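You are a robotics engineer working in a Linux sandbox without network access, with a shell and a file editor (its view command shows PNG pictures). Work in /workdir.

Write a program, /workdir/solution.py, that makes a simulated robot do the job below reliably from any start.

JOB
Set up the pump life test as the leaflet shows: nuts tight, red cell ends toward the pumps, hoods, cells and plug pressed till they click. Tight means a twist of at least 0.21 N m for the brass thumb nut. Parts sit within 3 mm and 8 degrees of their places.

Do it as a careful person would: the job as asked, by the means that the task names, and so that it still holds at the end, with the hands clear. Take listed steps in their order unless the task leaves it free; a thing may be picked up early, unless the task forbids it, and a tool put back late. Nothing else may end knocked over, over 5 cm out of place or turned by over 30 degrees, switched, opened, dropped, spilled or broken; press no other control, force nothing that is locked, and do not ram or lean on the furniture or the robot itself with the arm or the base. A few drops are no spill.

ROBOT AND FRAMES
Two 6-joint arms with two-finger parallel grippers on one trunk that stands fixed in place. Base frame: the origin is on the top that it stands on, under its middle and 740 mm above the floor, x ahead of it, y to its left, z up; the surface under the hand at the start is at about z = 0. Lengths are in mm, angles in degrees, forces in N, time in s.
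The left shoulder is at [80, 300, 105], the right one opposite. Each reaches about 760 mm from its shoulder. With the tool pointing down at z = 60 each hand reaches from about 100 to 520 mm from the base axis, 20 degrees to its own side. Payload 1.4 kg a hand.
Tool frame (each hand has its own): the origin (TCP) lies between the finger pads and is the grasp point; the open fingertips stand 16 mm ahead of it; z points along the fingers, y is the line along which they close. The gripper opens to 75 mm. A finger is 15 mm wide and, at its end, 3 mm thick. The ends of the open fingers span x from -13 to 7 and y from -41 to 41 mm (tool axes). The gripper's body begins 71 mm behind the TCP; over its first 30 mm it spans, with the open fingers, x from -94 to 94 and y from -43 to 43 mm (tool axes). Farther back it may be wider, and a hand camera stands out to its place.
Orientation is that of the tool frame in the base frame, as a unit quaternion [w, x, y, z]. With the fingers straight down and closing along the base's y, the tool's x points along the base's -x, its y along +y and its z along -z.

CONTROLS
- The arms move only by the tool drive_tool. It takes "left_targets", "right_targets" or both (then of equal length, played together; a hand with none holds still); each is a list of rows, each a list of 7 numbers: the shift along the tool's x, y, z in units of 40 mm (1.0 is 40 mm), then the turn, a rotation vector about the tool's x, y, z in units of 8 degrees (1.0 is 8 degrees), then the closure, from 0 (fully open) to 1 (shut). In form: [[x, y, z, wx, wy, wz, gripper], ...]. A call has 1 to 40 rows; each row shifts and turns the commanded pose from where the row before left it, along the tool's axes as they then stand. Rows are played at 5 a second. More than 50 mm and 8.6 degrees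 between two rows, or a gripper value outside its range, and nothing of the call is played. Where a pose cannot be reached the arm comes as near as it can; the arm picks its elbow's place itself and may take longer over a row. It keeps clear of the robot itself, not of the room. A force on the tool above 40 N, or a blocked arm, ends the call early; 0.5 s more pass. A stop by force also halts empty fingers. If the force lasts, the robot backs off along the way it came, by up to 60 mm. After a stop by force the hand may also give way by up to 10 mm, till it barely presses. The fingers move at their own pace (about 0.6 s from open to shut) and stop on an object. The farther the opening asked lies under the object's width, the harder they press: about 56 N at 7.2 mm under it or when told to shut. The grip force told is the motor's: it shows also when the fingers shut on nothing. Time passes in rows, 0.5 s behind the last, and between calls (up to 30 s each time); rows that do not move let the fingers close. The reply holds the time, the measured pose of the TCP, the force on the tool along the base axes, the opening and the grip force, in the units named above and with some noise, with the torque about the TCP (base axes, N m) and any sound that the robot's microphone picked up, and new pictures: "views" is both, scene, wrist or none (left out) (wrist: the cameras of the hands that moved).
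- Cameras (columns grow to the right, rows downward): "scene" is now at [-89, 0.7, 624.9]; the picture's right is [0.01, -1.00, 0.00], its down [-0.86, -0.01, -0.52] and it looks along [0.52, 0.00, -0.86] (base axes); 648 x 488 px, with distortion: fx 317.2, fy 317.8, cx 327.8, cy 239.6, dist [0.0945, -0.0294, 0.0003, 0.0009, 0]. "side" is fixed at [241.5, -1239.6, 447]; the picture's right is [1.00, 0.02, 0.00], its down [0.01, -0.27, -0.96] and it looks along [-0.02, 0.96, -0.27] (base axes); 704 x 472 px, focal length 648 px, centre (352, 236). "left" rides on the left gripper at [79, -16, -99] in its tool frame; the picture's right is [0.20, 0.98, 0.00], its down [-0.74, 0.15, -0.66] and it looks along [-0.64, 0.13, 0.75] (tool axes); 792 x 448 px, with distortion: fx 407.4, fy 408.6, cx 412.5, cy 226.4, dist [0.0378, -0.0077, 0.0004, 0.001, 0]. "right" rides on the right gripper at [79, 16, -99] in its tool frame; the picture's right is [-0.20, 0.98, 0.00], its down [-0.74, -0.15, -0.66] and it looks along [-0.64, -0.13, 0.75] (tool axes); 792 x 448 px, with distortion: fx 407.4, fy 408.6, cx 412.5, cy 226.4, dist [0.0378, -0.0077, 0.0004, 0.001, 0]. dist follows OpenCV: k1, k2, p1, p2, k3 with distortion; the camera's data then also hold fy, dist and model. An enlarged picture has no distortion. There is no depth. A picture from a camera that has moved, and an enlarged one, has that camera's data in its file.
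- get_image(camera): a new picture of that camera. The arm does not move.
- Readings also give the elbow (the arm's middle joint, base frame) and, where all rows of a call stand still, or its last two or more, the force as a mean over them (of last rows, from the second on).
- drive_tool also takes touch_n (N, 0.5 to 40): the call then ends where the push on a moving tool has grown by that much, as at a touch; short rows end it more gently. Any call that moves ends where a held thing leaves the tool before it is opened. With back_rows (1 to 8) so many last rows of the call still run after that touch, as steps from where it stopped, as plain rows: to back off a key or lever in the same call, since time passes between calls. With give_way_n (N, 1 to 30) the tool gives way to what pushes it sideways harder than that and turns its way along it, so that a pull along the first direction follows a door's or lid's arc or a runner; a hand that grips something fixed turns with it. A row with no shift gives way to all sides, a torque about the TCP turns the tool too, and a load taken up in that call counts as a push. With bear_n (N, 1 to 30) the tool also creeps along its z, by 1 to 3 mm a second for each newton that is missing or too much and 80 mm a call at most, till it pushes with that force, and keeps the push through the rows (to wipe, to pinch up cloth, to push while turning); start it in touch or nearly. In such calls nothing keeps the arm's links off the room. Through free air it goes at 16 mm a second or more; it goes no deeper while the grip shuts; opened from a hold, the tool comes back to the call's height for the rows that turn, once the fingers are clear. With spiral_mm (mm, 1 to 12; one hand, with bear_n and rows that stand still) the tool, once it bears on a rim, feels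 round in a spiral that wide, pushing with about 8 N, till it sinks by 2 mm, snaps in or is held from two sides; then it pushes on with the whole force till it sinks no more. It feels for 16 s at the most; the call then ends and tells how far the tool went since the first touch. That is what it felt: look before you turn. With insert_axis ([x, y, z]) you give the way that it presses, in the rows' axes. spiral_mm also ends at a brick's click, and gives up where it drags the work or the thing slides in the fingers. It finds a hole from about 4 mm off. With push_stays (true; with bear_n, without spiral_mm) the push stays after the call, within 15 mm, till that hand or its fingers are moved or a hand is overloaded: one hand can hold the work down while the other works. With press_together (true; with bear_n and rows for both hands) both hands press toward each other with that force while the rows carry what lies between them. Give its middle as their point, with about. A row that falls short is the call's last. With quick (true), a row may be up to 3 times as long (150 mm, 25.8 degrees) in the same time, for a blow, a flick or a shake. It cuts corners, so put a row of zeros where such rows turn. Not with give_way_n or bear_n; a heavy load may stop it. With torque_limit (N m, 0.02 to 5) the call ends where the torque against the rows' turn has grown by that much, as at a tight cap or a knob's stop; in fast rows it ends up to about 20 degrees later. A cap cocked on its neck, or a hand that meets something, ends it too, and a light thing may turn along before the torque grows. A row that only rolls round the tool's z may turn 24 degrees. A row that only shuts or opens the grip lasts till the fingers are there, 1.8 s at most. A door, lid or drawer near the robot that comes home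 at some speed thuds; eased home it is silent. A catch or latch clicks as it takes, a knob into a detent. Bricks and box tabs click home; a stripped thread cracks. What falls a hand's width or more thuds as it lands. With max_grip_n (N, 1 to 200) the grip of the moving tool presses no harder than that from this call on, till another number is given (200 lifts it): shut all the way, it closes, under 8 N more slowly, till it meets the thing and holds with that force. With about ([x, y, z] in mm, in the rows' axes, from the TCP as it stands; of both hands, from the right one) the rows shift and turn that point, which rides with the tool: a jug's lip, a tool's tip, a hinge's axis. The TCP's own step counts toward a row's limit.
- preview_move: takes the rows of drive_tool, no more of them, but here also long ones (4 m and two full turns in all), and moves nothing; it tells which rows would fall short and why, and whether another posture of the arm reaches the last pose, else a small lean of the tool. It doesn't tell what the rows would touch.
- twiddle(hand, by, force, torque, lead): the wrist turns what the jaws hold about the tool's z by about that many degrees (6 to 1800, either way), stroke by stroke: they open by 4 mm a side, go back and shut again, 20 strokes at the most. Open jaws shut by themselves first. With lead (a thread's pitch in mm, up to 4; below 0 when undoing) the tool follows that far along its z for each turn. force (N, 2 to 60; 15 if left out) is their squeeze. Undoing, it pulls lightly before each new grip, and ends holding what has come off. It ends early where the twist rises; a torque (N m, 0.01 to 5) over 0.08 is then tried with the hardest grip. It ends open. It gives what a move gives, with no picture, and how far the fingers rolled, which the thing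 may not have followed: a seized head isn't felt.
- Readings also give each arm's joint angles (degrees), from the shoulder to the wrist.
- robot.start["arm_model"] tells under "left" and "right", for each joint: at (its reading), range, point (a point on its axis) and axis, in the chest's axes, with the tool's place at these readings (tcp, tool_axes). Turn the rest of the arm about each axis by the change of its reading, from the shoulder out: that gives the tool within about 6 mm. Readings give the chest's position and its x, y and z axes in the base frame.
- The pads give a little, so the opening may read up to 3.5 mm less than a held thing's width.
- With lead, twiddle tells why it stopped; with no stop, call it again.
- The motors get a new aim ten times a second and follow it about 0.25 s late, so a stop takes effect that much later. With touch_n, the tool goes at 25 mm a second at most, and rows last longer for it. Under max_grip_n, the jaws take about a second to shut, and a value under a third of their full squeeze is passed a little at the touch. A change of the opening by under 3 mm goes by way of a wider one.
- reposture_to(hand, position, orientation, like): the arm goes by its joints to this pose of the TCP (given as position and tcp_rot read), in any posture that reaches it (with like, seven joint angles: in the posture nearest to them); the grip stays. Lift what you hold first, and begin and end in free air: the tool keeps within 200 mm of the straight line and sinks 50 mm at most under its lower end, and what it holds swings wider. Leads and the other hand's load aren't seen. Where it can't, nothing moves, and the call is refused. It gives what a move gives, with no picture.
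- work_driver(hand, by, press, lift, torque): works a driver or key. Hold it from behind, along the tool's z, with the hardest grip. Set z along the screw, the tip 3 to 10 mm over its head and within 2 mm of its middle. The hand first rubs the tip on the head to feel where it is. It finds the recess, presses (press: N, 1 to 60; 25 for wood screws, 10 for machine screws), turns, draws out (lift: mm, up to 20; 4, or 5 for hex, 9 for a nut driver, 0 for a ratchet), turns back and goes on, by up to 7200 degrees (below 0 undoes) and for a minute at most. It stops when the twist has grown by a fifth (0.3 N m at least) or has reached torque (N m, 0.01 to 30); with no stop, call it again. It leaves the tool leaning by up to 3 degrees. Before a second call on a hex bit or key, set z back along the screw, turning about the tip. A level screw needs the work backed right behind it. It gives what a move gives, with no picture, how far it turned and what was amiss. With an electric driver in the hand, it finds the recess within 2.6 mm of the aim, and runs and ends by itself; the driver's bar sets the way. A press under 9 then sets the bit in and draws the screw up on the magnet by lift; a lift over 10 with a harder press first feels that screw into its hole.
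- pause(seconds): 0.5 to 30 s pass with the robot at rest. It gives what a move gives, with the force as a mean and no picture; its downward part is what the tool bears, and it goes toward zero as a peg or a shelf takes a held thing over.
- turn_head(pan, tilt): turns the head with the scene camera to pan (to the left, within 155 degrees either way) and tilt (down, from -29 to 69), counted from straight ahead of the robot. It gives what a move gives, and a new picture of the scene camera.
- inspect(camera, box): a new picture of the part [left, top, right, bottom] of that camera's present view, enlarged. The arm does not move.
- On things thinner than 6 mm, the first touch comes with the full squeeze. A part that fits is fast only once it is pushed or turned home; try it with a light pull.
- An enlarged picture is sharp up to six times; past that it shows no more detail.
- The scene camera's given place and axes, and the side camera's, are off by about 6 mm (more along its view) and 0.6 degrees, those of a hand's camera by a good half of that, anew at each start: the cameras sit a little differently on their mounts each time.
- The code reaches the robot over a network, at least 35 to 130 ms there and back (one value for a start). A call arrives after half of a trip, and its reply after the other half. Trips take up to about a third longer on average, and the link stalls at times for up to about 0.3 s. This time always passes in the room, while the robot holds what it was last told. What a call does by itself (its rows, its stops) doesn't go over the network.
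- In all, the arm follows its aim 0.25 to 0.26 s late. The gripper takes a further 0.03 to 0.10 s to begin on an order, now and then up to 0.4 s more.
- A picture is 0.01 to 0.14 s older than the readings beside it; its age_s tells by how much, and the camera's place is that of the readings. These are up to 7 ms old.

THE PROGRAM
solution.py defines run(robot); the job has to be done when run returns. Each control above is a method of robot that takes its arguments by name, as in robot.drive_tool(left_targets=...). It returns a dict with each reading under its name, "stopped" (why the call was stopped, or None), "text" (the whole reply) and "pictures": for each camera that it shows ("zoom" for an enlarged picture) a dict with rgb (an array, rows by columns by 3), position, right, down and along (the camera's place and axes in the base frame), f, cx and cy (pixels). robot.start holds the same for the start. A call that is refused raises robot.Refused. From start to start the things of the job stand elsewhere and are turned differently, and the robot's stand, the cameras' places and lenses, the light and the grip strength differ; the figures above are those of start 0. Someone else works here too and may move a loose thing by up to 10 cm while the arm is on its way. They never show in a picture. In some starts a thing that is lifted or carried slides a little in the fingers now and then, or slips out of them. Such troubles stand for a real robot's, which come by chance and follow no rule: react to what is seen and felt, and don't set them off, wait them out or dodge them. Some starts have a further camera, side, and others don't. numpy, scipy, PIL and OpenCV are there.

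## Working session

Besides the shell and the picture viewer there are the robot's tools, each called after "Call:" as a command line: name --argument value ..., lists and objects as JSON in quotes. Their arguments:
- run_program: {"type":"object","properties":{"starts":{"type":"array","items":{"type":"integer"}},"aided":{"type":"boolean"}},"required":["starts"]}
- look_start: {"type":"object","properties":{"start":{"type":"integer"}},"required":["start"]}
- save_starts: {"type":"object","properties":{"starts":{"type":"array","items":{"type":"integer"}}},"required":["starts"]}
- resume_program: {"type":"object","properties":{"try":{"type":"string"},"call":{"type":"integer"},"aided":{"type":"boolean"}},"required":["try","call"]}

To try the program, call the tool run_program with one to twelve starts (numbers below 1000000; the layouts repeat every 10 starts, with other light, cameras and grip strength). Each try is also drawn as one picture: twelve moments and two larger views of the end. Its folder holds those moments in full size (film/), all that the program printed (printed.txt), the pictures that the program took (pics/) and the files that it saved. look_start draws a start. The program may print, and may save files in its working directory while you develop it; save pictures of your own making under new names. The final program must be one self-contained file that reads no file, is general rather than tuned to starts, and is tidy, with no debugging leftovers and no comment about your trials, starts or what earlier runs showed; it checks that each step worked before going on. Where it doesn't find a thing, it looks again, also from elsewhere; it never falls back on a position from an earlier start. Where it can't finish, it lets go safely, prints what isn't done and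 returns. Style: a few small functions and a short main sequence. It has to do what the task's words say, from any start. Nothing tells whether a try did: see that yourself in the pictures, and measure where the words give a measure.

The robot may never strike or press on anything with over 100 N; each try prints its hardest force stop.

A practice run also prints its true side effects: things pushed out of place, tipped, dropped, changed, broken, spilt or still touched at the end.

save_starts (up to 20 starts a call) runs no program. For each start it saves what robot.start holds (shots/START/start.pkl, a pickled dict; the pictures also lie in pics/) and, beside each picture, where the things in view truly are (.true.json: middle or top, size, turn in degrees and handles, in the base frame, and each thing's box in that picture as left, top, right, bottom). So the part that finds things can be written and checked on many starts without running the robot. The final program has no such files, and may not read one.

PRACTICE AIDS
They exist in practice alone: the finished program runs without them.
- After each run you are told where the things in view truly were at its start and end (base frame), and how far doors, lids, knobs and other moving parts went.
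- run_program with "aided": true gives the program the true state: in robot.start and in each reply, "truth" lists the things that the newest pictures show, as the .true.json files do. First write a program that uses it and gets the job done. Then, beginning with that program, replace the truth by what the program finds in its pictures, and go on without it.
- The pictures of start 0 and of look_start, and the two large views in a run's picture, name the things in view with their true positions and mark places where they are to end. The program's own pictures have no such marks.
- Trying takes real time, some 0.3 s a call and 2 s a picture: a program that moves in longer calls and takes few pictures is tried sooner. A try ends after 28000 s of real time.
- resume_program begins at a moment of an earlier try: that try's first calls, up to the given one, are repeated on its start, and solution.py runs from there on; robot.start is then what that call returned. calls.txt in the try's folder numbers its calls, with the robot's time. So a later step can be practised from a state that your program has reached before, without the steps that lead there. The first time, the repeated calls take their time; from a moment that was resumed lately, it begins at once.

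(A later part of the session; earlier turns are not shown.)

```bash
cd /workdir && cat src/a_head.py src/b_shapes.py
```

```text
"""Sets up the pump life test: sockets, pumps, clamp bar, nuts, hoods, cells, plug.

Things are located by fitting their outlines to the pictures. The fixture is the reference for
all cameras and for the arms' joint errors. Units are mm, degrees and N; a pose is a 4 x 4 matrix.
"""
import contextlib
import copy
import itertools
from dataclasses import dataclass, replace
from typing import Callable

import cv2
import numpy as np
from scipy.ndimage import gaussian_filter1d
from scipy.optimize import least_squares
from scipy.spatial import ConvexHull
from scipy.spatial.transform import Rotation

inv, norm = np.linalg.inv, np.linalg.norm


class Failed(Exception):
    """A step did not work."""


# ---------------------------------------------------------------- poses

UP = np.array([0.0, 0.0, 1.0])
DOWN = np.diag([-1.0, 1.0, -1.0])


def pose(place=(0, 0, 0), axes=np.eye(3)):
    result = np.eye(4)
    result[:3, :3], result[:3, 3] = axes, place
    return result


def turn(vector):
    return cv2.Rodrigues(np.radians(np.asarray(vector, float)))[0]


def turn_vector(axes):
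    return Rotation.from_matrix(axes).as_rotvec(degrees=True)


def apply(frame, points):
    return np.asarray(points, float) @ frame[:3, :3].T + frame[:3, 3]


def nudged(frame, change):
    """The pose shifted along, and turned in place about, the base axes."""
    return pose(frame[:3, 3] + change[:3], turn(change[3:]) @ frame[:3, :3])


def change_to(goal, frame):
    return np.r_[goal[:3, 3] - frame[:3, 3], turn_vector(goal[:3, :3] @ frame[:3, :3].T)]


def raised(frame, height):
    return pose(UP * height) @ frame


def spun(frame, yaw):
    return frame @ pose(axes=turn(UP * yaw))


def level(frame, height=0):
    """The pose set flat, at that height."""
    return pose([*frame[:2, 3], height], turn(UP * bearing(frame[:3, 0])))


def tilt_of(frame):
    return np.degrees(np.arctan2(norm(frame[:2, 2]), frame[2, 2]))


def attitude(yaw, lean=0):
    """Tool axes: fingers down, their tips swung ahead by lean, all turned left by yaw."""
    return turn([0, 0, yaw]) @ turn([0, -lean, 0]) @ DOWN


def bearing(vector):
    return np.degrees(np.arctan2(vector[1], vector[0]))


# ---------------------------------------------------------------- shapes

# Colour cues: weights on red, green and blue whose sum is larger inside an outline than outside.
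LIGHT = np.array([0.5, 0.3, 0.2])
DARK = np.array([-0.1, -0.35, -0.55])
RED = np.array([0.7, -0.7, 0.0])
WARM = np.array([0.7, 0.0, -0.7])
YELLOW = np.array([-0.7, 1.5, -0.9])
GREEN = np.array([-0.7, 1.0, -0.5])
BLUE = np.array([-0.6, 0.1, 0.6])
GREY = np.array([0.8, 0.0, -0.4])


class Piece:
    """A convex piece of a thing. With a cue its outline is looked for; if solid it blocks."""

    def __init__(self, points, cue=None, solid=True):
        self.points, self.cue = np.array(points, float), cue
        self.middle = self.points.mean(0)
        self.radius = norm(self.points - self.middle, axis=1).max()
        self.faces = np.unique(ConvexHull(self.points).equations.round(4), axis=0) if solid else None

    def hull(self):
        """Points spread over its sides, from its first end face to its last."""
        first, last = np.split(self.points, 2) if len(self.points) == 8 else (self.points[:36:4], self.points[-36::4])
        return np.linspace(first, last, 2 + int(norm(first[0] - last[0]) / 12)).reshape(-1, 3)


def box(xs, ys, zs):
    return np.array(list(itertools.product(xs, ys, zs)), float)


def lathe(profile, x=0, y=0):
    """Points on upright circles, each given as (radius, height)."""
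    angles = np.radians(np.arange(0, 360, 10))
    return np.concatenate([np.c_[x + r * np.cos(angles), y + r * np.sin(angles), np.full(36, z)]
                           for r, z in profile])


# The fixture's frame lies under the middle of its plate, x from the cell holders to the pumps.
STATIONS, POSTS, PUMP_ROW, PIN = (75, 25, -25, -75), (124, -124), 40, (-40, -124)


def fixture_pieces():
    pieces = [Piece(box((-79.7, 79.9), (-149.8, 149.8), (0, 11.8)), GREY),
              Piece(lathe([(13, 12), (13, 14.6)], *PIN), DARK),
              Piece(lathe([(4.8, 14.6), (4.8, 23.6), (2.8, 25.6)], *PIN), WARM)]
    for y in STATIONS:
        sides = (y - 11, y + 11)
        pieces += [Piece(np.r_[box((-9.8, 1.8), sides, (12, 27.2)), box((-7.8, 1.8), sides, [29.2])], RED),
                   Piece(box((-67, -9.8), sides, (12, 14.6)), DARK),
                   Piece(box((-67, -63), sides, (12, 29)), DARK),
                   Piece(lathe([(21.3, 17.3)], PUMP_ROW, y), LIGHT, solid=False)]
        pieces += [Piece(box(xs, (y + 7.5 * s, y + 11 * s), (12, 25)))
                   for s in (1, -1) for xs in ((-67, -53), (-19, -9.8))]
    for y in POSTS:
        pieces += [Piece(lathe([(9, 12), (9, 80)], PUMP_ROW, y)),
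                   Piece(lathe([(9, 80)], PUMP_ROW, y), GREY, solid=False),
                   Piece(lathe([(4, 80), (4, 103.5), (2.5, 105)], PUMP_ROW, y))]
    return pieces


def finger_pieces(gap):
    """The fingers in the tool frame."""
    tip = np.r_[box((6.2, -4.8), (-0.1, 2.6), [14.1]), box([6.35], (-0.1, 6.3), [-6.85]),
                box([-23.3], (-0.1, 4), [-6.85])]
    rim = np.r_[box((7, -6), (-0.7, 3.5), [15]), box((7.5, -25), (-0.7, 7.5), [-7])]
    root = np.r_[box((8, -26), (-1, 8), [-5]), box((10, -80), (-1, 27), (-48, -80))]
    return [[Piece((points + [0, gap / 2, 0]) * [1, side, 1], cue) for side in (1, -1)]
            for points, cue in ((tip, DARK), (rim, None), (root, None))]


FIXTURE = fixture_pieces()
LEAFLET = Piece(np.r_[box((212, 400), (-150, 300), [0]), box([400], (-150, 300), [265])])  # behind the fixture
ROBOT = [Piece(np.r_[lathe([(55, 0)]), lathe([(30, 400)], -80)]),  # the head's mast and the arms' feet
         *[Piece(lathe([(40, 0), (40, 75)], 60, y)) for y in (300, -300)],
         *[Piece(box((24, 96), (y - 100, y + 100), (0, 8))) for y in (300, -300)]]
PAD = np.array([-1.0, 0.0, 9.0])  # the point between the fingertips that grips


@dataclass(eq=False)
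class Kind:
    """A sort of part. Its frame lies under its middle, a cell's on its axis; lengths run along x."""
    name: str
    pieces: list
    masks: Callable  # from red, green and blue to masks, one of which shows its coloured patch
    patch: tuple  # that patch's height, and its least and greatest area
    width: float  # between the fingers
    tips: float  # how far down the fingertips reach
    seats: list  # its places on the fixture
    depth: float  # how high above such a place it is clear of everything
    mouth: float  # how high above it the close fit begins
    rests: tuple = (0, 12)  # the heights at which it may wait, the usual one first
    round: bool = True
    leans: tuple = (22, 32, 12, 0, -15, -28, 40, -35, -40)  # of the fingers that grip it, the best first
    clicks: bool = False
    thread: float = 0  # how far it is screwed down
    weight: float = 0.3
    tray: tuple = ()  # what it stands in at first

    def __post_init__(self):
        self.bulk = np.concatenate([piece.hull() for piece in self.pieces if piece.faces is not None])
        self.height = self.bulk[:, 2].max()
        marked = next(piece.points for piece in self.pieces if piece.cue is not None)
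        self.centre = (marked.min(0) + marked.max(0)) / 2
        self.marks = np.zeros((1, 3)) if self.round else np.outer([0.9, -0.9], [self.bulk[:, 0].max(), 0, 0])

    def grasp(self, yaw, lean):
        """The hand's pose in the part's frame."""
        axes = attitude(yaw, lean)
        lowest = ((box((6.2, -4.8), [0], [14.1]) - PAD) @ axes[2]).min()
        return pose(UP * (self.tips - lowest) - axes @ PAD, axes)

    def middle(self, frame):
        return apply(frame, self.centre)

    def falls(self, frame):
        """The poses in which it may have come to lie with its middle at a level pose."""
        if self.round:
            tilts = (45, 90) if self.thread else [90]
            turns = [(0, 0), (0, 180), *itertools.product(range(0, 360, 30), tilts)]
        else:
            turns = itertools.product((0, 180), (-15, 0, 15))
        return [spun(frame, yaw) @ pose(axes=turn([0, tilt, 0])) @ pose(-self.centre) for yaw, tilt in turns]

    def resting(self, axes, spot):
        """The pose with these axes in which it touches the table, its middle over a spot."""
        bulk = self.bulk @ axes.T
        return pose([*(spot[:2] - bulk.mean(0)[:2]), -bulk[:, 2].min()], axes)


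@dataclass(eq=False)
class Part:
    kind: Kind
    pose: np.ndarray
    stray: bool = False  # it does not stand as usual, but as it fell

    def lie(self, frame):
        """Take on a pose that was seen, set flat if that is how it stands."""
        if self.kind is CELL:
            frame = frame @ pose(axes=turn([-bearing(frame[2, [2, 1]]), 0, 0]))
        rest = min(self.kind.rests, key=lambda height: abs(height - frame[2, 3]))
        self.stray = tilt_of(frame) > 8 or abs(rest - frame[2, 3]) > 2
        self.pose = frame if self.stray else level(frame, rest)


def row(x, ys, z, yaw=0):
    return [pose([x, y, z], turn(UP * yaw)) for y in ys]


SOCKET = Kind(
    "socket",
    [Piece(lathe([(16.4, 0), (17, 9), (17, 25.7)]), DARK), Piece(lathe([(12.7, 25.9)]), -LIGHT, solid=False)],
    lambda r, g, b: [(r < level) & (b < 1.35 * r + 6) & (r < 1.5 * b + 6) for level in (22, 36, 85)],
    patch=(15, 300, 2200), width=34, tips=10, seats=row(PUMP_ROW, STATIONS[::-1], 12), depth=6, mouth=6)
PUMP = Kind(
    "pump",
    [Piece(lathe([(12, 0), (12, 22.3)])), Piece(lathe([(12.3, 22.3), (12.3, 32.8)]), GREEN),
     Piece(lathe([(12.3, 32.8), (12.5, 51.9)]), LIGHT), Piece(lathe([(12.5, 51.9), (12.5, 53.9)]), DARK),
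     Piece(lathe([(12.5, 53.9), (12.5, 61)]), LIGHT), Piece(lathe([(8, 61), (8, 94)]))],
    lambda r, g, b: [(g > 1.6 * r) & (g > 1.35 * b)],
    patch=(27, 60, 600), width=24.5, tips=39, seats=row(PUMP_ROW, STATIONS[::-1], 18), depth=20, mouth=20,
    rests=(8, 0), tray=(Piece(box((-30, 30), (-30, 30), (0, 6))), Piece(lathe([(17, 6), (17, 23)]))))
BAR = Kind(
    "bar",
    [Piece(box((-137.8, 137.8), (-20.8, 20.8), (0, 6.7)), WARM),
     *[Piece(lathe([(19.1, 6.7), (19.1, 11.8)], x), -WARM) for x in STATIONS],
     *[Piece(lathe([(4.5, 6.9)], x), -WARM, solid=False) for x in POSTS]],
    lambda r, g, b: [cv2.morphologyEx(np.uint8((r > 1.5 * g) & (g > 1.6 * b)), cv2.MORPH_CLOSE, np.ones((9, 9)))],
    patch=(7, 5000, 16000), width=42, tips=-3, seats=row(PUMP_ROW, [0], 80, 90), depth=35, mouth=25,
    rests=(14, 0), round=False, leans=(22, 30, 38, 46), weight=3.0,
    tray=(Piece(box((-28, 28), (-100, 100), (0, 6))),
          *[Piece(box((-24, 24), (y - 4, y + 4), (6, 14))) for y in (50, -50)]))
NUT = Kind(
    "nut",
    [Piece(lathe([(8.8, 0), (8.8, 5.1)])), Piece(lathe([(14, 5.1), (14, 15)]), YELLOW),
     *[Piece(lathe([(4.2, z)]), -YELLOW, solid=False) for z in (15.2, -0.2)]],
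    lambda r, g, b: [(g > 1.8 * b) & (r > g) & (r < 1.6 * g)],
    patch=(15, 250, 1300), width=28, tips=4, seats=row(PUMP_ROW, POSTS, 87), depth=18, mouth=18,
    thread=7.5, leans=(0, 12, 24, -15, -28, 38, -35, 45))
HOOD = Kind(
    "hood",
    [Piece(lathe([(14.55, 0), (14.55, 42.8)]), LIGHT), Piece(lathe([(14.6, 42.8), (14.6, 47.8), (12.4, 50)]), GREY)],
    lambda r, g, b: [np.minimum(r, b) > level for level in range(100, 240, 15)],
    patch=(45, 300, 2200), width=29, tips=28, seats=row(PUMP_ROW, STATIONS, 87), depth=26, mouth=5,
    clicks=True)
CELL = Kind(
    "cell",
    [Piece(np.roll(lathe(profile), 1, 1), cue, solid=len(profile) > 1) for profile, cue in (
        ([(7.1, -24.9), (7.1, 14.9)], BLUE), ([(7.1, 14.9), (7.1, 24.2)], RED),
        ([(6.7, 24.4)], BLUE), ([(4.9, 24.4)], -BLUE))],
    lambda r, g, b: [b - r > level for level in (60, 80, 100)],
    patch=(0, 200, 900), width=14.3, tips=-2.8, seats=row(-36, STATIONS, 21.8), depth=15, mouth=13,
    rests=(13.2, 7.2, 19.2), round=False, leans=(26, 32, 20, 10, 0, -15, -28), clicks=True)
PLUG = Kind(
    "plug",
    [Piece(lathe([(11, 0), (11, 21.8), (8.8, 24)]), RED), Piece(lathe([(5.3, -0.2)]), -RED, solid=False)],
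    lambda r, g, b: [(r > 2.3 * g) & (r > 2 * b) & (r > 50) & (g - b < 0.13 * r)],
    patch=(14, 200, 1000), width=22, tips=7, seats=row(PIN[0], PIN[1:], 14.6), depth=11, mouth=11,
    clicks=True)
KINDS = (SOCKET, PUMP, BAR, NUT, HOOD, CELL, PLUG)  # in the leaflet's order
```

```bash
cd /workdir && cat src/c_vision.py src/d_kin.py
```

```text
# ---------------------------------------------------------------- outline fitting

class View:
    """A picture without distortion and colour cast, and its camera's pose."""

    def __init__(self, picture, balance=1.0):
        self.f = picture["f"]
        self.centre = np.array([picture["cx"], picture["cy"]]) - 0.5
        rgb = (np.asarray(picture["rgb"]) * balance).astype(np.float32)
        self.size = np.array(rgb.shape[1::-1])
        self.valid = np.ones(rgb.shape[:2], np.uint8)
        if picture.get("dist") is not None:
            ideal = np.array([[self.f, 0, self.centre[0]], [0, self.f, self.centre[1]], [0, 0, 1]])
            lens = ideal.copy()
            lens[1, 1] = picture.get("fy", self.f)
            maps = cv2.initUndistortRectifyMap(lens, np.array(picture["dist"], float), None, ideal,
                                               rgb.shape[1::-1], cv2.CV_32FC1)
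            rgb = cv2.remap(rgb, *maps, cv2.INTER_CUBIC, borderMode=cv2.BORDER_REPLICATE)
            self.valid = cv2.remap(self.valid, *maps, cv2.INTER_NEAREST)
        self.valid = cv2.erode(self.valid, np.ones((7, 7), np.uint8), borderValue=0)
        self.rgb = cv2.GaussianBlur(rgb, (0, 0), 0.7)
        axes = np.array([picture["right"], picture["down"], picture["along"]]).T
        self.stated = pose(picture["position"], Rotation.from_matrix(axes).as_matrix())
        self.pose = self.stated
        self.blockers = []

    def project(self, points):
        local = apply(inv(self.pose), points)
        return local[..., :2] / np.maximum(local[..., 2:], 1.0) * self.f + self.centre

    def ray(self, pixels):
        flat = (np.asarray(pixels, float) - self.centre) / self.f
        return np.concatenate([flat, np.ones_like(flat[..., :1])], -1) @ self.pose[:3, :3].T

    def at_height(self, pixels, height):
        ray = self.ray(pixels)
        return self.pose[:3, 3] + ray * (height - self.pose[2, 3]) / ray[..., 2:]

    def apart(self, first, second):
        """How far a point lies off the line of sight to another."""
        sight = first - self.pose[:3, 3]
        return norm(np.cross(sight, second - first)) / norm(sight)

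    def colours(self, pixels):
        return cv2.remap(self.rgb, pixels.astype(np.float32), None, cv2.INTER_LINEAR,
                         borderMode=cv2.BORDER_REPLICATE)

    def shows(self, pixels):
        columns, rows = np.clip(np.rint(pixels), 0, self.size - 1).astype(int).T
        return self.valid[rows, columns].T > 0


def hidden(eye, points, frame, pieces):
    """Which points lie behind one of the solid pieces of a thing at that pose."""
    start, ends = apply(inv(frame), eye), apply(inv(frame), points)
    rays = ends - start
    lengths = norm(rays, axis=1)
    rays /= lengths[:, None]
    result = np.zeros(len(points), bool)
    for piece in pieces:
        if piece.faces is None:
            continue
        near = np.flatnonzero(norm(np.cross(rays, piece.middle - start), axis=1) < piece.radius)
        slope = rays[near] @ piece.faces[:, :3].T + 1e-12
        meets = -(piece.faces[:, :3] @ start + piece.faces[:, 3] + 0.15) / slope
        enters = np.where(slope < 0, meets, 0).max(1)
        leaves = np.where(slope > 0, meets, np.inf).min(1)
        result[near] |= enters < np.minimum(leaves, lengths[near])
    return result


def outline(view, frame, pieces, blockers=(), spacing=4.0):
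    """Visible points on the pieces' outlines, with outward picture normals and colour cues."""
    rows = [np.zeros((0, 8))]
    for piece in pieces:
        corners = apply(frame, piece.points)
        if piece.cue is None or apply(inv(view.pose), corners)[:, 2].min() < 5:
            continue
        pixels = view.project(corners)
        first = cv2.convexHull(pixels.astype(np.float32), returnPoints=False)[:, 0]
        second = np.roll(first, -1)
        sides = pixels[second] - pixels[first]
        lengths = norm(sides, axis=1) + 1e-9
        ends = np.cumsum(lengths)
        along = np.arange(spacing / 2, ends[-1], max(spacing, ends[-1] / 1500))
        side = np.searchsorted(ends, along)
        share = ((ends[side] - along) / lengths[side])[:, None]
        points = piece.points[first[side]] * share + piece.points[second[side]] * (1 - share)
        normals = (sides[:, ::-1] * [1, -1] / lengths[:, None])[side]
        rows.append(np.c_[points, normals, np.tile(piece.cue, (len(side), 1))])
    rows = np.concatenate(rows)
    rows = rows[view.shows(view.project(apply(frame, rows[:, :3])))]
    points = apply(frame, rows[:, :3])
    covered = np.zeros(len(rows), bool)
    for place, solids in [(frame, pieces), *view.blockers, *blockers]:
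        covered |= hidden(view.pose[:3, 3], points, place, solids)
    rows = rows[~covered]
    return rows[:, :3], rows[:, 3:5], rows[:, 5:]


def best_shift(view, pixels, normals, cues, reach):
    """The shift in the picture, within reach pixels, that lays an outline on the most edges."""
    every = max(1, len(pixels) // 250)
    pixels, normals, cues = pixels[::every], normals[::every], cues[::every]
    stride = max(1.0, reach / 22)
    steps = np.arange(-(reach // stride), reach // stride + 1) * stride
    shifts = np.stack(np.meshgrid(steps, steps), -1).reshape(-1, 2)
    places, across = pixels + shifts[:, None], normals * max(1.5, stride)
    contrast = np.einsum("snc,nc->sn", view.colours(places - across) - view.colours(places + across), cues)
    scores = np.tanh(np.maximum(contrast, 0) / 20).mean(1)
    return shifts[np.argmax(scores * (1 - 0.1 * (norm(shifts, axis=1) / reach) ** 2))]


def nearest_edges(view, pixels, normals, cues, reach):
    """For each outline point the edge along its normal, and how distinct it is, from 0 to 1."""
    steps = np.arange(-reach - 2, reach + 2.1, 0.5)
    profile = np.einsum("nsc,nc->ns", view.colours(pixels[:, None] + normals[:, None] * steps[:, None]), cues)
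    fall = -2 * gaussian_filter1d(profile, 1.2, axis=1, order=1)
    peaks = (fall >= np.roll(fall, 1, 1)) & (fall > np.roll(fall, -1, 1)) & (abs(steps) <= reach)
    merit = np.sqrt(np.maximum(fall, 0)) * peaks * np.exp(-0.5 * (steps / reach) ** 2)
    best = np.clip(merit.argmax(1), 1, len(steps) - 2)
    before, at, after = (fall[np.arange(len(best)), best + k] for k in (-1, 0, 1))
    offset = steps[best] + 0.25 * np.clip((after - before) / (2 * at - before - after + 1e-9), -1, 1)
    distinct = np.clip((at - 1.5) / 6, 0, 1) * (merit.max(1) > 0)
    return pixels + normals * offset[:, None], distinct


class Fit:
    """The pose at which a thing's outline matches the picture.

    spread is how far the guess may be off: six deviations along and about the base axes, or their
    covariance. support is the share of the outline found, certainty the inverse covariance won.
    """

    def __init__(self, view, guess, pieces, spread, reach, blockers=()):
        spread = np.asarray(spread, float)
        self.prior = inv(spread if spread.ndim == 2 else np.diag(spread ** 2))
        self.view, self.guess, self.pose = view, guess, guess
        self.support, self.count, self.certainty = 0.0, 0, np.zeros((6, 6))
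        for stage, width in enumerate((7, 5, 3, 2, 2) if reach > 12 else (4, 3, 2, 2)):
            points, normals, cues = outline(view, self.pose, pieces, blockers)
            if len(points) < 12:
                self.support = 0.0
                return
            pixels = view.project(apply(self.pose, points))
            if stage == 0 and reach:
                pixels = pixels + best_shift(view, pixels, normals, cues, reach)
            self.adjust(points, normals, *nearest_edges(view, pixels, normals, cues, width), width / 4)

    @property
    def merit(self):
        return self.count * self.support ** 2

    def spread(self):
        """The covariance of the pose found, with that of the camera's place and of the range."""
        ray = np.r_[self.pose[:3, 3] - self.view.pose[:3, 3], 0, 0, 0]
        return inv(self.certainty + self.prior) + np.eye(6) * 0.1 + np.outer(ray, ray) * (norm(ray) / 4e4) ** 2

    def adjust(self, points, normals, edges, distinct, tolerance):
        def misses(frame):
            return ((self.view.project(apply(frame, points)) - edges) * normals).sum(1)

        for slack in (30, 3, 1, 1, 1):
            miss = misses(self.pose)
            slopes = np.stack([misses(nudged(self.pose, step)) - miss for step in np.eye(6) * 0.01], 1) * 100
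            weights = distinct / (1 + (miss / (tolerance * slack * 1.5)) ** 2) ** 2
            self.certainty = slopes.T @ (slopes * weights[:, None])
            pull = slopes.T @ (weights * miss) + self.prior @ change_to(self.pose, self.guess)
            self.pose = nudged(self.pose, -np.linalg.solve(self.certainty + self.prior, pull))
        found = (abs(misses(self.pose)) < 1.2) * np.minimum(3 * distinct, 1)
        self.support, self.count = found.mean(), found.sum()


# ---------------------------------------------------------------- kinematics

# Joints count from the upper arm upright, the forearm level and the fingers pointing down.
LIMITS = np.array([[-148, 148], [-88, 118], [-55, 85], [-178, -2], [-88, 88], [-118, 118]])
STIFFNESS = np.array([80, 80, 80, 10, 10, 10])  # N m per radian
BACKLASH = np.array([0.16, 0.03, 0.015, 0, 0.06, 0.03])
WRIST = np.array([-44, 0, -166.3])  # in the tool frame


def skeleton(joints):
    """Shoulder, elbow, wrist motor and tool pose, counted from the arm's foot."""
    heading = turn(UP * joints[0])
    upper, fore, wrist = (heading @ turn([0, pitch, 0]) for pitch in np.cumsum(joints[1:4]))
    shoulder = heading @ [20, 0, 105]
    elbow = shoulder + upper @ [0, 0, 264]
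    centre = elbow + fore @ [245, 0, 60] + wrist @ [0, 0, -74]
    axes = wrist @ turn([joints[4], 0, 0]) @ turn(UP * joints[5]) @ DOWN
    return shoulder, elbow, centre + wrist @ [68, 0, 0], pose(centre - axes @ WRIST, axes)


def tool_pose(joints):
    return skeleton(joints)[3]


def joints_at(tool):
    """Inverse of tool_pose. A pose beyond reach gives an elbow beyond its limit."""
    x, y, z = apply(tool, WRIST)
    heading = bearing((x, y))
    m = turn(-UP * heading) @ tool[:3, :3] @ DOWN
    pitch, sway, roll = np.arctan2(m[0, 2], m[2, 2]), -np.arcsin(m[1, 2]), np.arctan2(m[1, 0], m[1, 1])
    out, up = np.hypot(x, y) - 20 + 74 * np.sin(pitch), z - 105 + 74 * np.cos(pitch)
    upper, fore, span = 264, np.hypot(245, 60), np.hypot(out, up)
    bend = np.arccos(np.clip((span ** 2 - upper ** 2 - fore ** 2) / (2 * upper * fore), -1, 1))
    shoulder = np.arctan2(out, up) - np.arctan2(fore * np.sin(bend), upper + fore * np.cos(bend))
    elbow = bend - np.arctan2(245, 60)
    return np.r_[heading, np.degrees([shoulder, elbow, pitch - shoulder - elbow, sway, roll])]


def leeway(joints):
    return min((joints - LIMITS[:, 0]).min(), (LIMITS[:, 1] - joints).min())


def sag(joints):
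    """How far the arm's own weight bends each joint beyond its reading."""
    shoulder, fore, pitch = np.radians(np.cumsum(joints[1:4]))
    sway = np.radians(joints[4])
    at_wrist = 0.15 * np.cos(pitch) - (1.02 + 0.51 * np.cos(sway)) * np.sin(pitch)
    at_elbow = at_wrist + 4.9 * np.cos(fore) + 1.4 * np.sin(fore)
    return np.array([0, 0.04 * (at_elbow + 8.4 * np.sin(shoulder)), 0.04 * at_elbow, 0.55 * at_wrist,
                     -0.46 * np.cos(pitch) * np.sin(sway), 0])


def levers(joints, points):
    """How far points of the tool move for one degree of each joint."""
    here = apply(tool_pose(joints), points)
    return np.array([apply(tool_pose(joints + step), points) - here for step in np.eye(6) * 0.01]) * 100


def lead_for(joints, point, force):
    """How far the aim must lead the soft joints to exert a force at a point of the tool."""
    return np.degrees(np.degrees(levers(joints, point) / 1000) @ force / STIFFNESS)


class Calibration:
    """Where an arm truly is: errors of its foot, its camera's mount, its joint zeros and its sag."""

    USUAL = np.r_[15, 12, 2, 0.2, 1, 0.3, 5, 5, 5, 0.4, 0.4, 0.4, 1, 1, 1, 3, 3, 4, [0.25] * 6]

    def __init__(self, side):
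        self.stand = pose([60, 300 * side, 0])
        axes = [[0.2028 * side, -0.7388, -0.6426], [0.9792, 0.153 * side, 0.1332 * side], [0, -0.6563, 0.7545]]
        self.bracket = pose([78.9, -16.4 * side, -100.15], Rotation.from_matrix(axes).as_matrix())
        self.adopt(np.zeros(24))

    def adopt(self, errors):
        self.errors = errors
        self.foot, self.mount = nudged(self.stand, errors[:6]), nudged(self.bracket, errors[6:12])

    def bias(self, joints):
        return self.errors[12:18] + (1 + self.errors[18:]) * sag(joints)

    def tool(self, joints):
        return self.foot @ tool_pose(joints + self.bias(joints))

    def joints(self, tool):
        true = joints_at(inv(self.foot) @ tool)
        return true - self.bias(true - self.errors[12:18])

    def reading(self, view):
        """The joint readings that belong to a picture of the hand's camera."""
        return joints_at(inv(self.stand) @ view.stated @ inv(self.bracket))

    def solve(self, fixture, fits, fingers=None):
        """Fit the errors to sightings of the fixture and of the fingertips."""
        seen = [(fit.view.joints, inv(fit.view.pose) @ fit.pose,
                 np.linalg.cholesky(inv(4 * inv(fit.certainty) + np.diag([0.1] * 3 + [0.003] * 3))).T)
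                for fit in fits]

        def misses(errors):
            self.adopt(errors)
            parts = [errors / self.USUAL]
            for joints, relative, weight in seen:
                miss = weight @ change_to(self.tool(joints) @ self.mount @ relative, fixture)
                parts.append(miss / (1 + miss @ miss / 25) ** 0.25)
            if fingers:
                parts.append(4 * (self.mount @ inv(fingers.view.pose) @ fingers.pose)[:3, 3])
            return np.concatenate(parts)

        self.adopt(least_squares(misses, self.errors, x_scale=self.USUAL, max_nfev=25).x)
```

```bash
cd /workdir && cat src/e_arm.py
```

```text
# ---------------------------------------------------------------- arms

# Balls (x, y, z, radius) that cover one finger, from its inner face, and the rest of the hand.
FINGER_BALLS = np.array([(4.5, 1.4, 12.7, 1.7), (-3.2, 1.4, 12.7, 1.7), (4, 2.3, 4, 2.5), (-10, 2, 4, 2.3),
                         (3, 3.2, -6, 3.4), (-18, 2.5, -6, 3), (2, 5, -18, 5.5), (-13, 5, -18, 5.5),
                         (-28, 4, -19, 5), (1, 8, -32, 8.5), (-22, 8, -32, 8.5), (-45, 7, -35, 7),
                         *[(x, 12, -54, 13) for x in range(-82, 0, 20)]])
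BODY_BALLS = np.array([*[(x, y, -80, 19) for x in (-6, -42, -76) for y in (-34, 0, 34)],
                       *[(-44, 0, z, 33) for z in (-115, -150, -185)]])
CAMERA_BALLS = np.array([(86, -17, -108, 19), (55, -13, -115, 10), (20, -8, -120, 10)])
# Balls on the left hand that the robot keeps off the axes of its upper arms.
SHY_BALLS = np.array([(70, -17, -130, 75), (-44, 0, -200, 88), *[(x, y * s, z, r) for s in (1, -1) for x, y, z, r in (
    (0, 39, 12, 51), (0, 42, -25, 54), (-45, 44, -35, 56), (-82, 50, -54, 62), (-10, 60, -70, 59), (-10, 20, -73, 59))]])
FRICTION = np.array([0.33, 0.6, 0.55, 0.5, 0.35, 0.33])  # how far a moving joint trails its aim
# A swing that dies away leaves a joint at its aim in spite of friction.
SWINGS = np.outer([1, -0.87, 0.75, -0.62, 0.5, -0.36, 0], [0.7, 0.95, -0.95, 0.75, -0.65, 0.65])
WIGGLE = np.array([[0, 0, 0, size * np.cos(angle), size * np.sin(angle), 0]
                   for size in (0.9, 1.3) for angle in np.radians(range(0, 360, 60))])
ALL_JOINTS = np.ones(6, bool)
PARKED = np.array([95.0, -20, 15, -8, 0, 0])  # the left arm, out of the way and of the head camera's view


def off_segment(points, start, end):
    along = np.clip((points - start) @ (end - start) / norm(end - start) ** 2, 0, 1)
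    return norm(points - start - np.outer(along, end - start), axis=1)


def off_foot(hand):
    """The level way from the nearer arm's foot to a hand."""
    return hand[:3, 3] * [1, 1, 0] - [60, np.copysign(300, hand[1, 3]), 0]


def distances(balls, solids, table=0):
    """For each ball the distance to the table or the nearest solid, 30 mm at the most."""
    result = np.minimum(balls[:, 2] - balls[:, 3] - table, 30)
    for frame, pieces in solids:
        local = (balls[:, :3] - frame[:3, 3]) @ frame[:3, :3]
        for piece in pieces:
            near = np.flatnonzero(norm(local - piece.middle, axis=1) < piece.radius + balls[:, 3] + 30)
            if piece.faces is not None and len(near):
                apart = (local[near] @ piece.faces[:, :3].T + piece.faces[:, 3]).max(1) - balls[near, 3]
                result[near] = np.minimum(result[near], apart)
    return result


def effort(first, second):
    """How many rows the move between two postures takes at travelling speed."""
    change = change_to(tool_pose(second), tool_pose(first))
    return max(norm(change[:3]) / 36, norm(change[3:]) / 7.5, abs(second - first).max() / 14)


def paced(path):
    """Postures, one a row, that follow a path of postures and start and end gently."""
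    fine = np.concatenate([np.linspace(a, b, 2 + int(2 * effort(a, b))) for a, b in zip(path, path[1:])])
    done = np.cumsum([0] + [effort(a, b) + 1e-6 for a, b in zip(fine, fine[1:])])
    steps = np.r_[0.5, np.ones(max(0, int(np.ceil(done[-1] - 1)))), 0.5]
    marks = np.cumsum(steps) / steps.sum() * done[-1]
    return list(np.stack([np.interp(marks, done, joint) for joint in fine.T], 1))


class Arm:
    """One arm. Poses given to it and told by it are true ones, in the frame of the bench."""

    def __init__(self, robot, bench, name):
        self.robot, self.bench, self.name = robot, bench, name
        self.side = 1 if name == "left" else -1
        self.model = Calibration(self.side)
        self.balance = 1.0
        self.drift = np.eye(4)  # what the last look at the fixture adds to the model
        self.opening = 75.0
        self.load, self.hold = None, None  # the part in the fingers, and its pose in the tool frame
        self.joints, self.slack, self.clicks = np.zeros(6), np.zeros(6), 0
        self.other_arm = (np.array(skeleton(PARKED)[:2]) + [0, 600, 0]) * [1, -self.side, 1]
        self.tried = []  # the hand poses used since the last success
        self.verdicts = {}  # which postures can be reached as things stand
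        self.caution = 1.0  # how many swings' room a posture must have near the robot's body
        self.read(robot.start)
        self.aim = self.joints

    @property
    def hand(self):
        return self.drift @ self.model.tool(self.joints + self.slack)

    def joints_for(self, hand):
        return self.model.joints(inv(self.drift) @ hand)

    def track(self, joints):
        self.slack = np.clip(self.slack - (joints - self.joints), -BACKLASH, BACKLASH)
        self.joints = joints

    def read(self, reply):
        w, *xyz = reply[f"{self.name}_tcp_rot"]
        tool = pose(reply[f"{self.name}_position"], Rotation.from_quat([*xyz, w]).as_matrix())
        self.track(joints_at(inv(self.model.stand) @ tool))
        self.gap, self.squeeze = reply[f"{self.name}_finger_gap"], reply[f"{self.name}_finger_force"]
        self.force = np.array(reply[f"{self.name}_ft_force"])
        self.torque = np.array(reply[f"{self.name}_ft_torque"])
        self.clicks += any(sound in str(reply.get("heard")) for sound in ("snap", "click"))
        if self.load:
            self.bench.last_held = [self.hand[:3, 3] * [1, 1, 0]]
        note_reply(self, reply)  #DEV

    def rows(self, postures):
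        """The rows that lead from the aim through these postures, as an argument of a call."""
        tools = [tool_pose(joints) for joints in (self.aim, *postures)]
        steps = [inv(first) @ second for first, second in zip(tools, tools[1:])]
        return {f"{self.name}_targets": [
            np.r_[step[:3, 3] / 40, turn_vector(step[:3, :3]) / 8, 1 - self.opening / 75].tolist() for step in steps]}

    def play(self, postures, **options):
        """Drive the aim through these postures, one a row. Tells why it stopped early, if it did."""
        longest = 3 if options.get("quick") else 1.1
        way = [joints for first, second in zip((self.aim, *postures), postures)
               for joints in np.linspace(first, second, 2 + int(effort(first, second) / longest))[1:]]
        for piece in (way[first:first + 40] for first in range(0, len(way), 40)):
            reply = self.robot.drive_tool(**self.rows(piece), **options)
            self.read(reply)
            if reply["stopped"] or any("out of reach" in key for key in reply):
                self.aim = self.joints
                return reply["stopped"]
            self.aim = piece[-1]
        return None

    def move(self, postures, **options):
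        stop = self.play(postures, **options)
        if self.load and self.gap < self.load.kind.width - 6:
            self.load = None
            raise Failed("a part slipped out of the fingers")
        if stop:
            raise Failed(f"the {self.name} arm was stopped: {stop}")

    def set_fingers(self, opening, force=200):
        self.opening = float(np.clip(opening, 0, 75))
        self.play([self.aim] * (1 if opening else 3), max_grip_n=force)

    def balls(self, joints, gap, bulk=None):
        """Balls that cover the hand and its load in that posture, and the hand's distance to the upper arms."""
        finger = FINGER_BALLS + [0, gap / 2, 0, 0]
        balls = np.r_[finger, finger * [1, -1, 1, 1], BODY_BALLS, CAMERA_BALLS * [1, self.side, 1, 1]]
        if bulk is not None:
            balls = np.r_[balls, np.c_[bulk, np.zeros(len(bulk))]]
        shoulder, elbow, motor, tool = skeleton(joints + self.model.bias(joints))
        balls = np.r_[np.c_[apply(tool, balls[:, :3]), balls[:, 3]], [[*motor, 45]]]
        shy = apply(tool, SHY_BALLS[:, :3] * [1, self.side, 1])
        apart = np.minimum(off_segment(shy, shoulder, elbow), off_segment(shy, *self.other_arm) - 20) - SHY_BALLS[:, 3]
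        return np.c_[apply(self.model.foot, balls[:, :3]), balls[:, 3]], apart.min()

    def room(self, postures, gap, solids, bulk=None, table=0):
        """The free distance round each ball of the hand: one row for each posture."""
        balls, own = zip(*(self.balls(joints, gap, bulk) for joints in postures))
        return np.c_[distances(np.concatenate(balls), solids, table).reshape(len(own), -1), own]

    def strain(self, hands, rise, gap, solids):
        """How awkward it is to come down by rise mm to each of these poses: infinite if impossible."""
        heights = np.linspace(0, rise, 2 + int(rise / 16))
        costs, ways = np.full(len(hands), np.inf), {}
        for index, hand in enumerate(hands):
            way = [self.model.joints(raised(hand, height)) for height in heights]
            spare = min(map(leeway, way))
            if spare > 1.5:
                ways[index] = way
                stretch = norm(hand[:2, 3] - self.model.foot[:2, 3]) / 450
                repeats = sum(norm(change_to(hand, earlier)) < 25 for earlier in self.tried)
                costs[index] = 3 * np.exp(-spare / 5) + stretch ** 4 + norm(way[0][4:] / [40, 100]) ** 2 + 2 * repeats
        if ways:
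            room = self.room(sum(ways.values(), []), gap, solids, table=-4)
            room = room.reshape(len(ways), len(heights), -1).min(1)
            room[:, 2 * len(FINGER_BALLS):] -= 2
            costs[list(ways)] += np.where(room.min(1) > 0.3, np.exp(-room / 3).sum(1), np.inf)
        return costs

    def above(self, hand, rise, slant=0):
        """The posture above a hand pose, slanting away from the nearer arm's foot, or None.

        The fingers swing outward as far as reach demands.
        """
        shift = UP * rise + slant * min(rise, 60) * off_foot(hand) / norm(off_foot(hand))
        outward = turn(UP * self.model.joints(hand)[0]) @ [0, -1, 0]
        postures = (self.model.joints(nudged(hand, np.r_[shift, outward * lean])) for lean in range(0, 60, 2))
        return next((joints for joints in postures if leeway(joints) > 1), None)

    def routes(self, target):
        """Ways from the present posture to another: the direct one, then ever higher arches."""
        ends = [self.model.tool(joints) for joints in (self.aim, target)]
        ranges = [norm(off_foot(end)) for end in ends]
        if min(ranges) > 150 or effort(self.aim, target) < 1:
            yield [self.aim, target]
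        for slant in (0, 1) if min(ranges) > 150 else (1, 0.3, 0):
            for top in np.arange(min(end[2, 3] for end in ends) + 20, 330, 20):
                up, down = ([self.above(end, rise, slant * (far < 230)) for rise in np.arange(top - end[2, 3], 0, -20)]
                            for end, far in zip(ends, ranges))
                if all(joints is not None for joints in up + down):
                    yield [self.aim, *up[::-1], *down, target]

    def ways_to(self, target):
        """Ways to a posture that keep hand and load clear of everything: roomy ones first."""
        bulk = apply(self.hold, self.load.kind.bulk) if self.load else None
        gap, solids = self.gap if self.load else self.opening, self.bench.solids()
        narrow = []
        for route in self.routes(target):
            way = paced(route)
            fine = np.concatenate([np.linspace(a, b, 3, endpoint=False) for a, b in zip([self.aim, *way], way)])
            room = self.room([*fine, target], gap, solids, bulk, table=10).min(1)
            index = np.arange(len(room))
            wanted = np.minimum(14, np.minimum(room[0] - 1 + index / 2, room[-1] - 1 + index[::-1] / 2))
            lack = (wanted - room).max()
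            if lack <= 0:
                self.spare = -lack, room[0], room[-1]  #DEV
                yield way
            elif lack < 10 and (room >= np.minimum(wanted, 1)).all():
                narrow.append((lack, way))
        for lack, way in sorted(narrow, key=lambda pair: pair[0]):
            self.spare = -lack, room[0], room[-1]  #DEV
            yield way

    def allows(self, way, further=()):
        """Whether the robot, which keeps clear of itself, would go this way and on through further postures."""
        postures = [*way[::-1 - len(way) // 34][::-1], *further]
        return "fall short" not in self.robot.preview_move(**self.rows(postures))["text"]

    def travel(self, target):
        way = next(filter(self.allows, self.ways_to(target)), None)
        if way is None:
            raise Failed(f"the {self.name} arm has no free way")
        note("travel", target, "rows", len(way), "spare", np.array(self.spare))  #DEV
        self.drift = np.eye(4)
        self.move(way)
        if effort(self.joints, target) > 1:
            note("LATE", self.joints - target)  #DEV
            self.move([target] * 3)
        if effort(self.joints, target) > 1:
            self.aim = self.joints
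            raise Failed(f"the {self.name} arm did not arrive")

    def may_reach(self, hand, rise):
        """Whether the hand can come down to a pose. Near the robot's own body the robot is asked."""
        if norm(off_foot(hand)) > 260:
            return True
        descent = [self.model.joints(raised(hand, height)) for height in (rise, rise / 2, 0)]
        key = (self.caution, *descent[0].round(1))
        if key not in self.verdicts:
            way = next(self.ways_to(descent[0]), None)
            swings = self.aims([joints + self.caution * swing for joints in descent for swing in SWINGS[:2]])
            self.verdicts[key] = way is not None and self.allows(way, swings)
            note("may", self.name, hand[:3, 3], descent[0], way is not None, self.verdicts[key])  #DEV
        return self.verdicts[key]

    def aims(self, postures):
        """What to aim at so that the loaded arm comes to rest in these postures."""
        lift = lead_for(postures[-1], self.hold[:3, 3], UP * self.load.kind.weight) if self.load else 0
        return list(np.clip(np.array(postures) + lift, *LIMITS.T))

    def glide(self, goal, step=10):
        """Move along a straight line, by so many mm a row, with each aim leading by the joint's friction."""
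        start = self.hand
        change = change_to(goal, start)
        count = int(max(norm(change[:3]) / step, norm(change[3:]) / 6)) + 1
        way = np.array([self.joints_for(nudged(start, change * k / count)) for k in range(count + 1)])
        if min(map(leeway, way[1:])) < -1:
            raise Failed(f"the {self.name} arm cannot reach that far")
        leading = way[1:] + FRICTION * np.clip(np.diff(way, axis=0) * count / 0.2, -1, 1)
        self.move(self.aims([*leading, leading[-1], way[-1]]))
        note("glide", change[:3], "miss", change_to(goal, self.hand))  #DEV

    def swing_out(self, posture, chosen=ALL_JOINTS):
        """Bring the chosen joints to rest at a posture close by. Tells by how much they missed it.

        Rows only shift the robot's aim, and a stop resets it; where the joints rest shows where it is.
        """
        self.move(np.where(chosen, self.aims(posture + SWINGS), self.aim))
        self.slack = np.where(chosen, 0, self.slack)
        off = chosen * (self.joints - posture)
        self.aim = self.aim + off * np.clip(abs(off) * 1.3, 0.2, 0.9)
        if chosen.all(): note("  swing", posture, "off", off, "F", self.force)  #DEV
        return abs(off).max()

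    def reach(self, posture):
        """Travel to a posture and come to rest there."""
        self.travel(posture)
        if self.swing_out(posture) > 0.7:
            self.swing_out(posture)

    def settle(self, goal, points=(PAD,), across=2.0, along=1.2, course=UP):
        """Correct the pose, by as few joints as will do, till these points of the tool are near enough."""
        exact = self.joints_for(goal)
        weigh = np.eye(3) / across + np.outer(course, course) * (1 / along - 1 / across)
        for attempt in range(8):
            if attempt > 1 and norm(goal[:3, 3] - self.hand[:3, 3]) > 7:
                break
            miss = (apply(goal, points) - apply(self.hand, points)) @ weigh
            upright = norm(change_to(goal, self.hand)[3:]) < 1.2
            note("  settle", norm(miss, axis=1).max(), change_to(goal, self.hand), exact - self.joints)  #DEV
            if upright and norm(miss, axis=1).max() < 1:
                return
            for chosen in np.array([[0, 0, 0, 1, 1, 1], [0, 1, 0, 1, 1, 1], ALL_JOINTS], bool):
                slopes = (levers(self.joints, points) @ weigh).reshape(6, -1) * chosen[:, None]
                rest = miss.ravel() - (exact - self.joints) @ slopes
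                extra = np.linalg.solve(slopes @ slopes.T + np.eye(6) / 2, slopes @ rest)
                if upright and abs(rest - extra @ slopes).max() < 0.6 and norm(extra[3:]) < 0.75:
                    break
            self.swing_out(exact + extra, chosen)
        if norm(goal[:3, 3] - self.hand[:3, 3]) > 5:
            raise Failed(f"something is in the {self.name} hand's way")

    def dip(self, goal, points, rise, depth):
        """Bring tool points down through a pose by the shoulder alone, which keeps them on course.

        Where they catch, the wrist wiggles. Tells how far they got beyond the pose.
        """
        joints = self.joints_for(goal)
        course = levers(joints, points)[1].mean(0)
        down = np.array([0, -1 / course[2], 0, 0, 0, 0])
        over = self.drift @ self.model.tool(joints - down * rise)
        self.settle(over, points, across=0.7, along=4, course=course / norm(course))

        def sunk():
            return (apply(goal, points) - apply(self.hand, points))[:, 2].mean()

        way = depth - sunk()
        first = np.where(down, self.aims([self.joints + FRICTION])[0], self.aim)
        self.move([first + down * min(mm, way) for mm in np.arange(3, way + 6, 3)])
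        if sunk() < 3:
            note("STALL", sunk(), change_to(self.hand, goal))  #DEV
            self.move([*(self.aim + WIGGLE), self.aim])
        return sunk()

    def push(self, hand, point, forces):
        """Bear down at a point of the tool, which stays at that pose, with these forces, one a row."""
        joints = self.joints_for(hand)
        postures = self.aims([joints + lead_for(joints, point, -UP * force) for force in forces])
        self.move(paced([self.aim, postures[0]]) + postures[1:])
        note("push", forces[-1], change_to(self.hand, hand), self.force, "clicks", self.clicks)  #DEV

    def look(self):
        """A picture of the hand's camera."""
        view = View(self.robot.get_image(camera=self.name)["pictures"][self.name], self.balance)
        self.track(self.model.reading(view))
        view.joints = self.joints + self.slack
        note_view(view, self)  #DEV
        return self.placed(view)

    def placed(self, view):
        hand = self.drift @ self.model.tool(view.joints)
        _, rims, roots = finger_pieces(self.gap)
        view.pose, view.blockers = hand @ self.model.mount, [(hand, rims + roots)]
        return view

    def sight_fixture(self, view, widely=False):
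        self.placed(view)
        rolls, depths, reach = ((-8, -4, 0, 4, 8), (-12, 0, 12), 80) if widely else ((0,), (0,), 25)
        guesses = [view.pose @ pose(UP * depth, turn(UP * roll)) @ inv(view.pose) @ self.bench.fixture
                   for roll in rolls for depth in depths]
        fits = [Fit(view, guess, FIXTURE, [20, 20, 20, 4, 4, 4], reach) for guess in guesses]
        return max((fit for fit in fits if fit.support > 0.58 and fit.count > 250),
                   key=lambda fit: fit.support, default=None)

    def check_drift(self, view):
        """Correct the hand's pose by what the picture shows of the fixture."""
        load = [(self.hand @ self.hold, self.load.kind.pieces)] if self.load else []
        fit = Fit(view, self.bench.fixture, self.bench.assembly, [1.5, 1.5, 1, 0.2, 0.2, 0.3], 8, load)
        before = self.hand  #DEV
        if fit.support > 0.45 and fit.count > 80:
            self.drift = self.bench.fixture @ inv(fit.pose) @ self.drift
            self.placed(view)
        note("drift", fit.support, fit.count, change_to(self.hand, before))  #DEV

    def check_hold(self, view):
        """See how the load sits in the fingers: as it did, sunk, or slid and turned along their faces."""
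        kind, hand = self.load.kind, self.hand
        steady = [1.5, 0.5, 1.5, 1.5, 3, 1.5] if self.load.stray else [0.7, 0.5, 0.3, 0.2, 0.5, 0.3]
        fits = []
        for deviations, sinking, reach in ((steady, 0, 5), (steady, 5, 30), ([4, 0.5, 4, 0.3, 6, 0.5], 0, 30)):
            axes = np.c_[np.kron(np.eye(2), hand[:3, :3]) * deviations, np.eye(6)[2] * sinking]
            fits.append(Fit(view, hand @ self.hold, kind.pieces, axes @ axes.T, reach))
        fit = fits[np.argmax([fit.support - handicap for fit, handicap in zip(fits, (0, 0.12, 0.27))])]
        note("hold", kind.name, fits.index(fit), *[np.r_[f.support, change_to(inv(hand) @ f.pose, self.hold)[[0, 1, 2, 4]]] for f in fits])  #DEV
        if fit.support > 0.3:
            self.hold = inv(hand) @ fit.pose

    def viewpoint(self, point, yaw, lean, height):
        """The posture, if any, that shows a point: fingers in that attitude, at that height or as low as is safe."""
        axes = attitude(yaw, lean)
        eye, sight = axes @ self.model.mount[:3, 3], axes @ [-0.47, 0.1 * self.side, 0.88]
        for z in np.arange(height, height + 140, 20):
            posture = self.above(pose(point - sight * (point[2] - z - eye[2]) / sight[2] - eye, axes), 0)
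            if posture is not None and self.room([posture], self.opening, self.bench.solids()).min() > 10:
                return posture
        return None

    def look_from(self, posture):
        self.travel(posture)
        self.play([self.aim])
        return self.look()

    def calibrate(self):
        """Look at the fixture from several postures and work out the arm's errors."""
        views, fits = [], []
        for y, yaw, lean, height in ((70, 10, 0, 130), (90, 75, 20, 135), (60, 95, 0, 135), (0, 50, 25, 130),
                                     (-40, 35, 5, 130), (-30, -10, 15, 110), (40, -30, 10, 110), (50, 20, 25, 70)):
            posture = self.viewpoint(apply(self.bench.fixture, [0, y * self.side, 12]), -yaw * self.side, lean, height)
            if posture is None:
                continue
            try:
                views.append(self.look_from(posture))
            except Failed:
                continue
            fit = (fits and self.sight_fixture(views[-1])) or self.sight_fixture(views[-1], widely=True)
            if fit:
                fits.append(fit)
                self.model.solve(self.bench.fixture, fits)
        fits = [fit for fit in map(self.sight_fixture, views) if fit]
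        if len(fits) < 4:
            raise Failed(f"the {self.name} hand's camera does not find the fixture")
        self.balance = colour_balance(fits)
        blend = copy.copy(views[0])
        blend.rgb, blend.pose, blend.blockers = np.mean([view.rgb for view in views], 0), self.model.mount, []
        tips, _, roots = finger_pieces(self.gap)
        fingers = max((Fit(blend, pose(blend.pose[:3, 2] * depth), tips + roots, [6, 6, 6, 0.3, 0.3, 0.3], 45)
                       for depth in (-6, 0, 6)), key=lambda fit: fit.support)
        self.model.solve(self.bench.fixture, fits, fingers if fingers.support > 0.6 else None)
        note("calibrated", self.name, np.array([f.support for f in fits]), fingers.support, fingers.pose[:3, 3], self.model.errors, self.balance)  #DEV

    def park(self):
        posture = PARKED * [self.side, 1, 1, 1, 1, 1]
        if abs(self.aim - posture).max() > 3:
            self.travel(posture)
            self.opening = 0 if self.load else 50
            self.swing_out(posture)
        self.verdicts = {}
```

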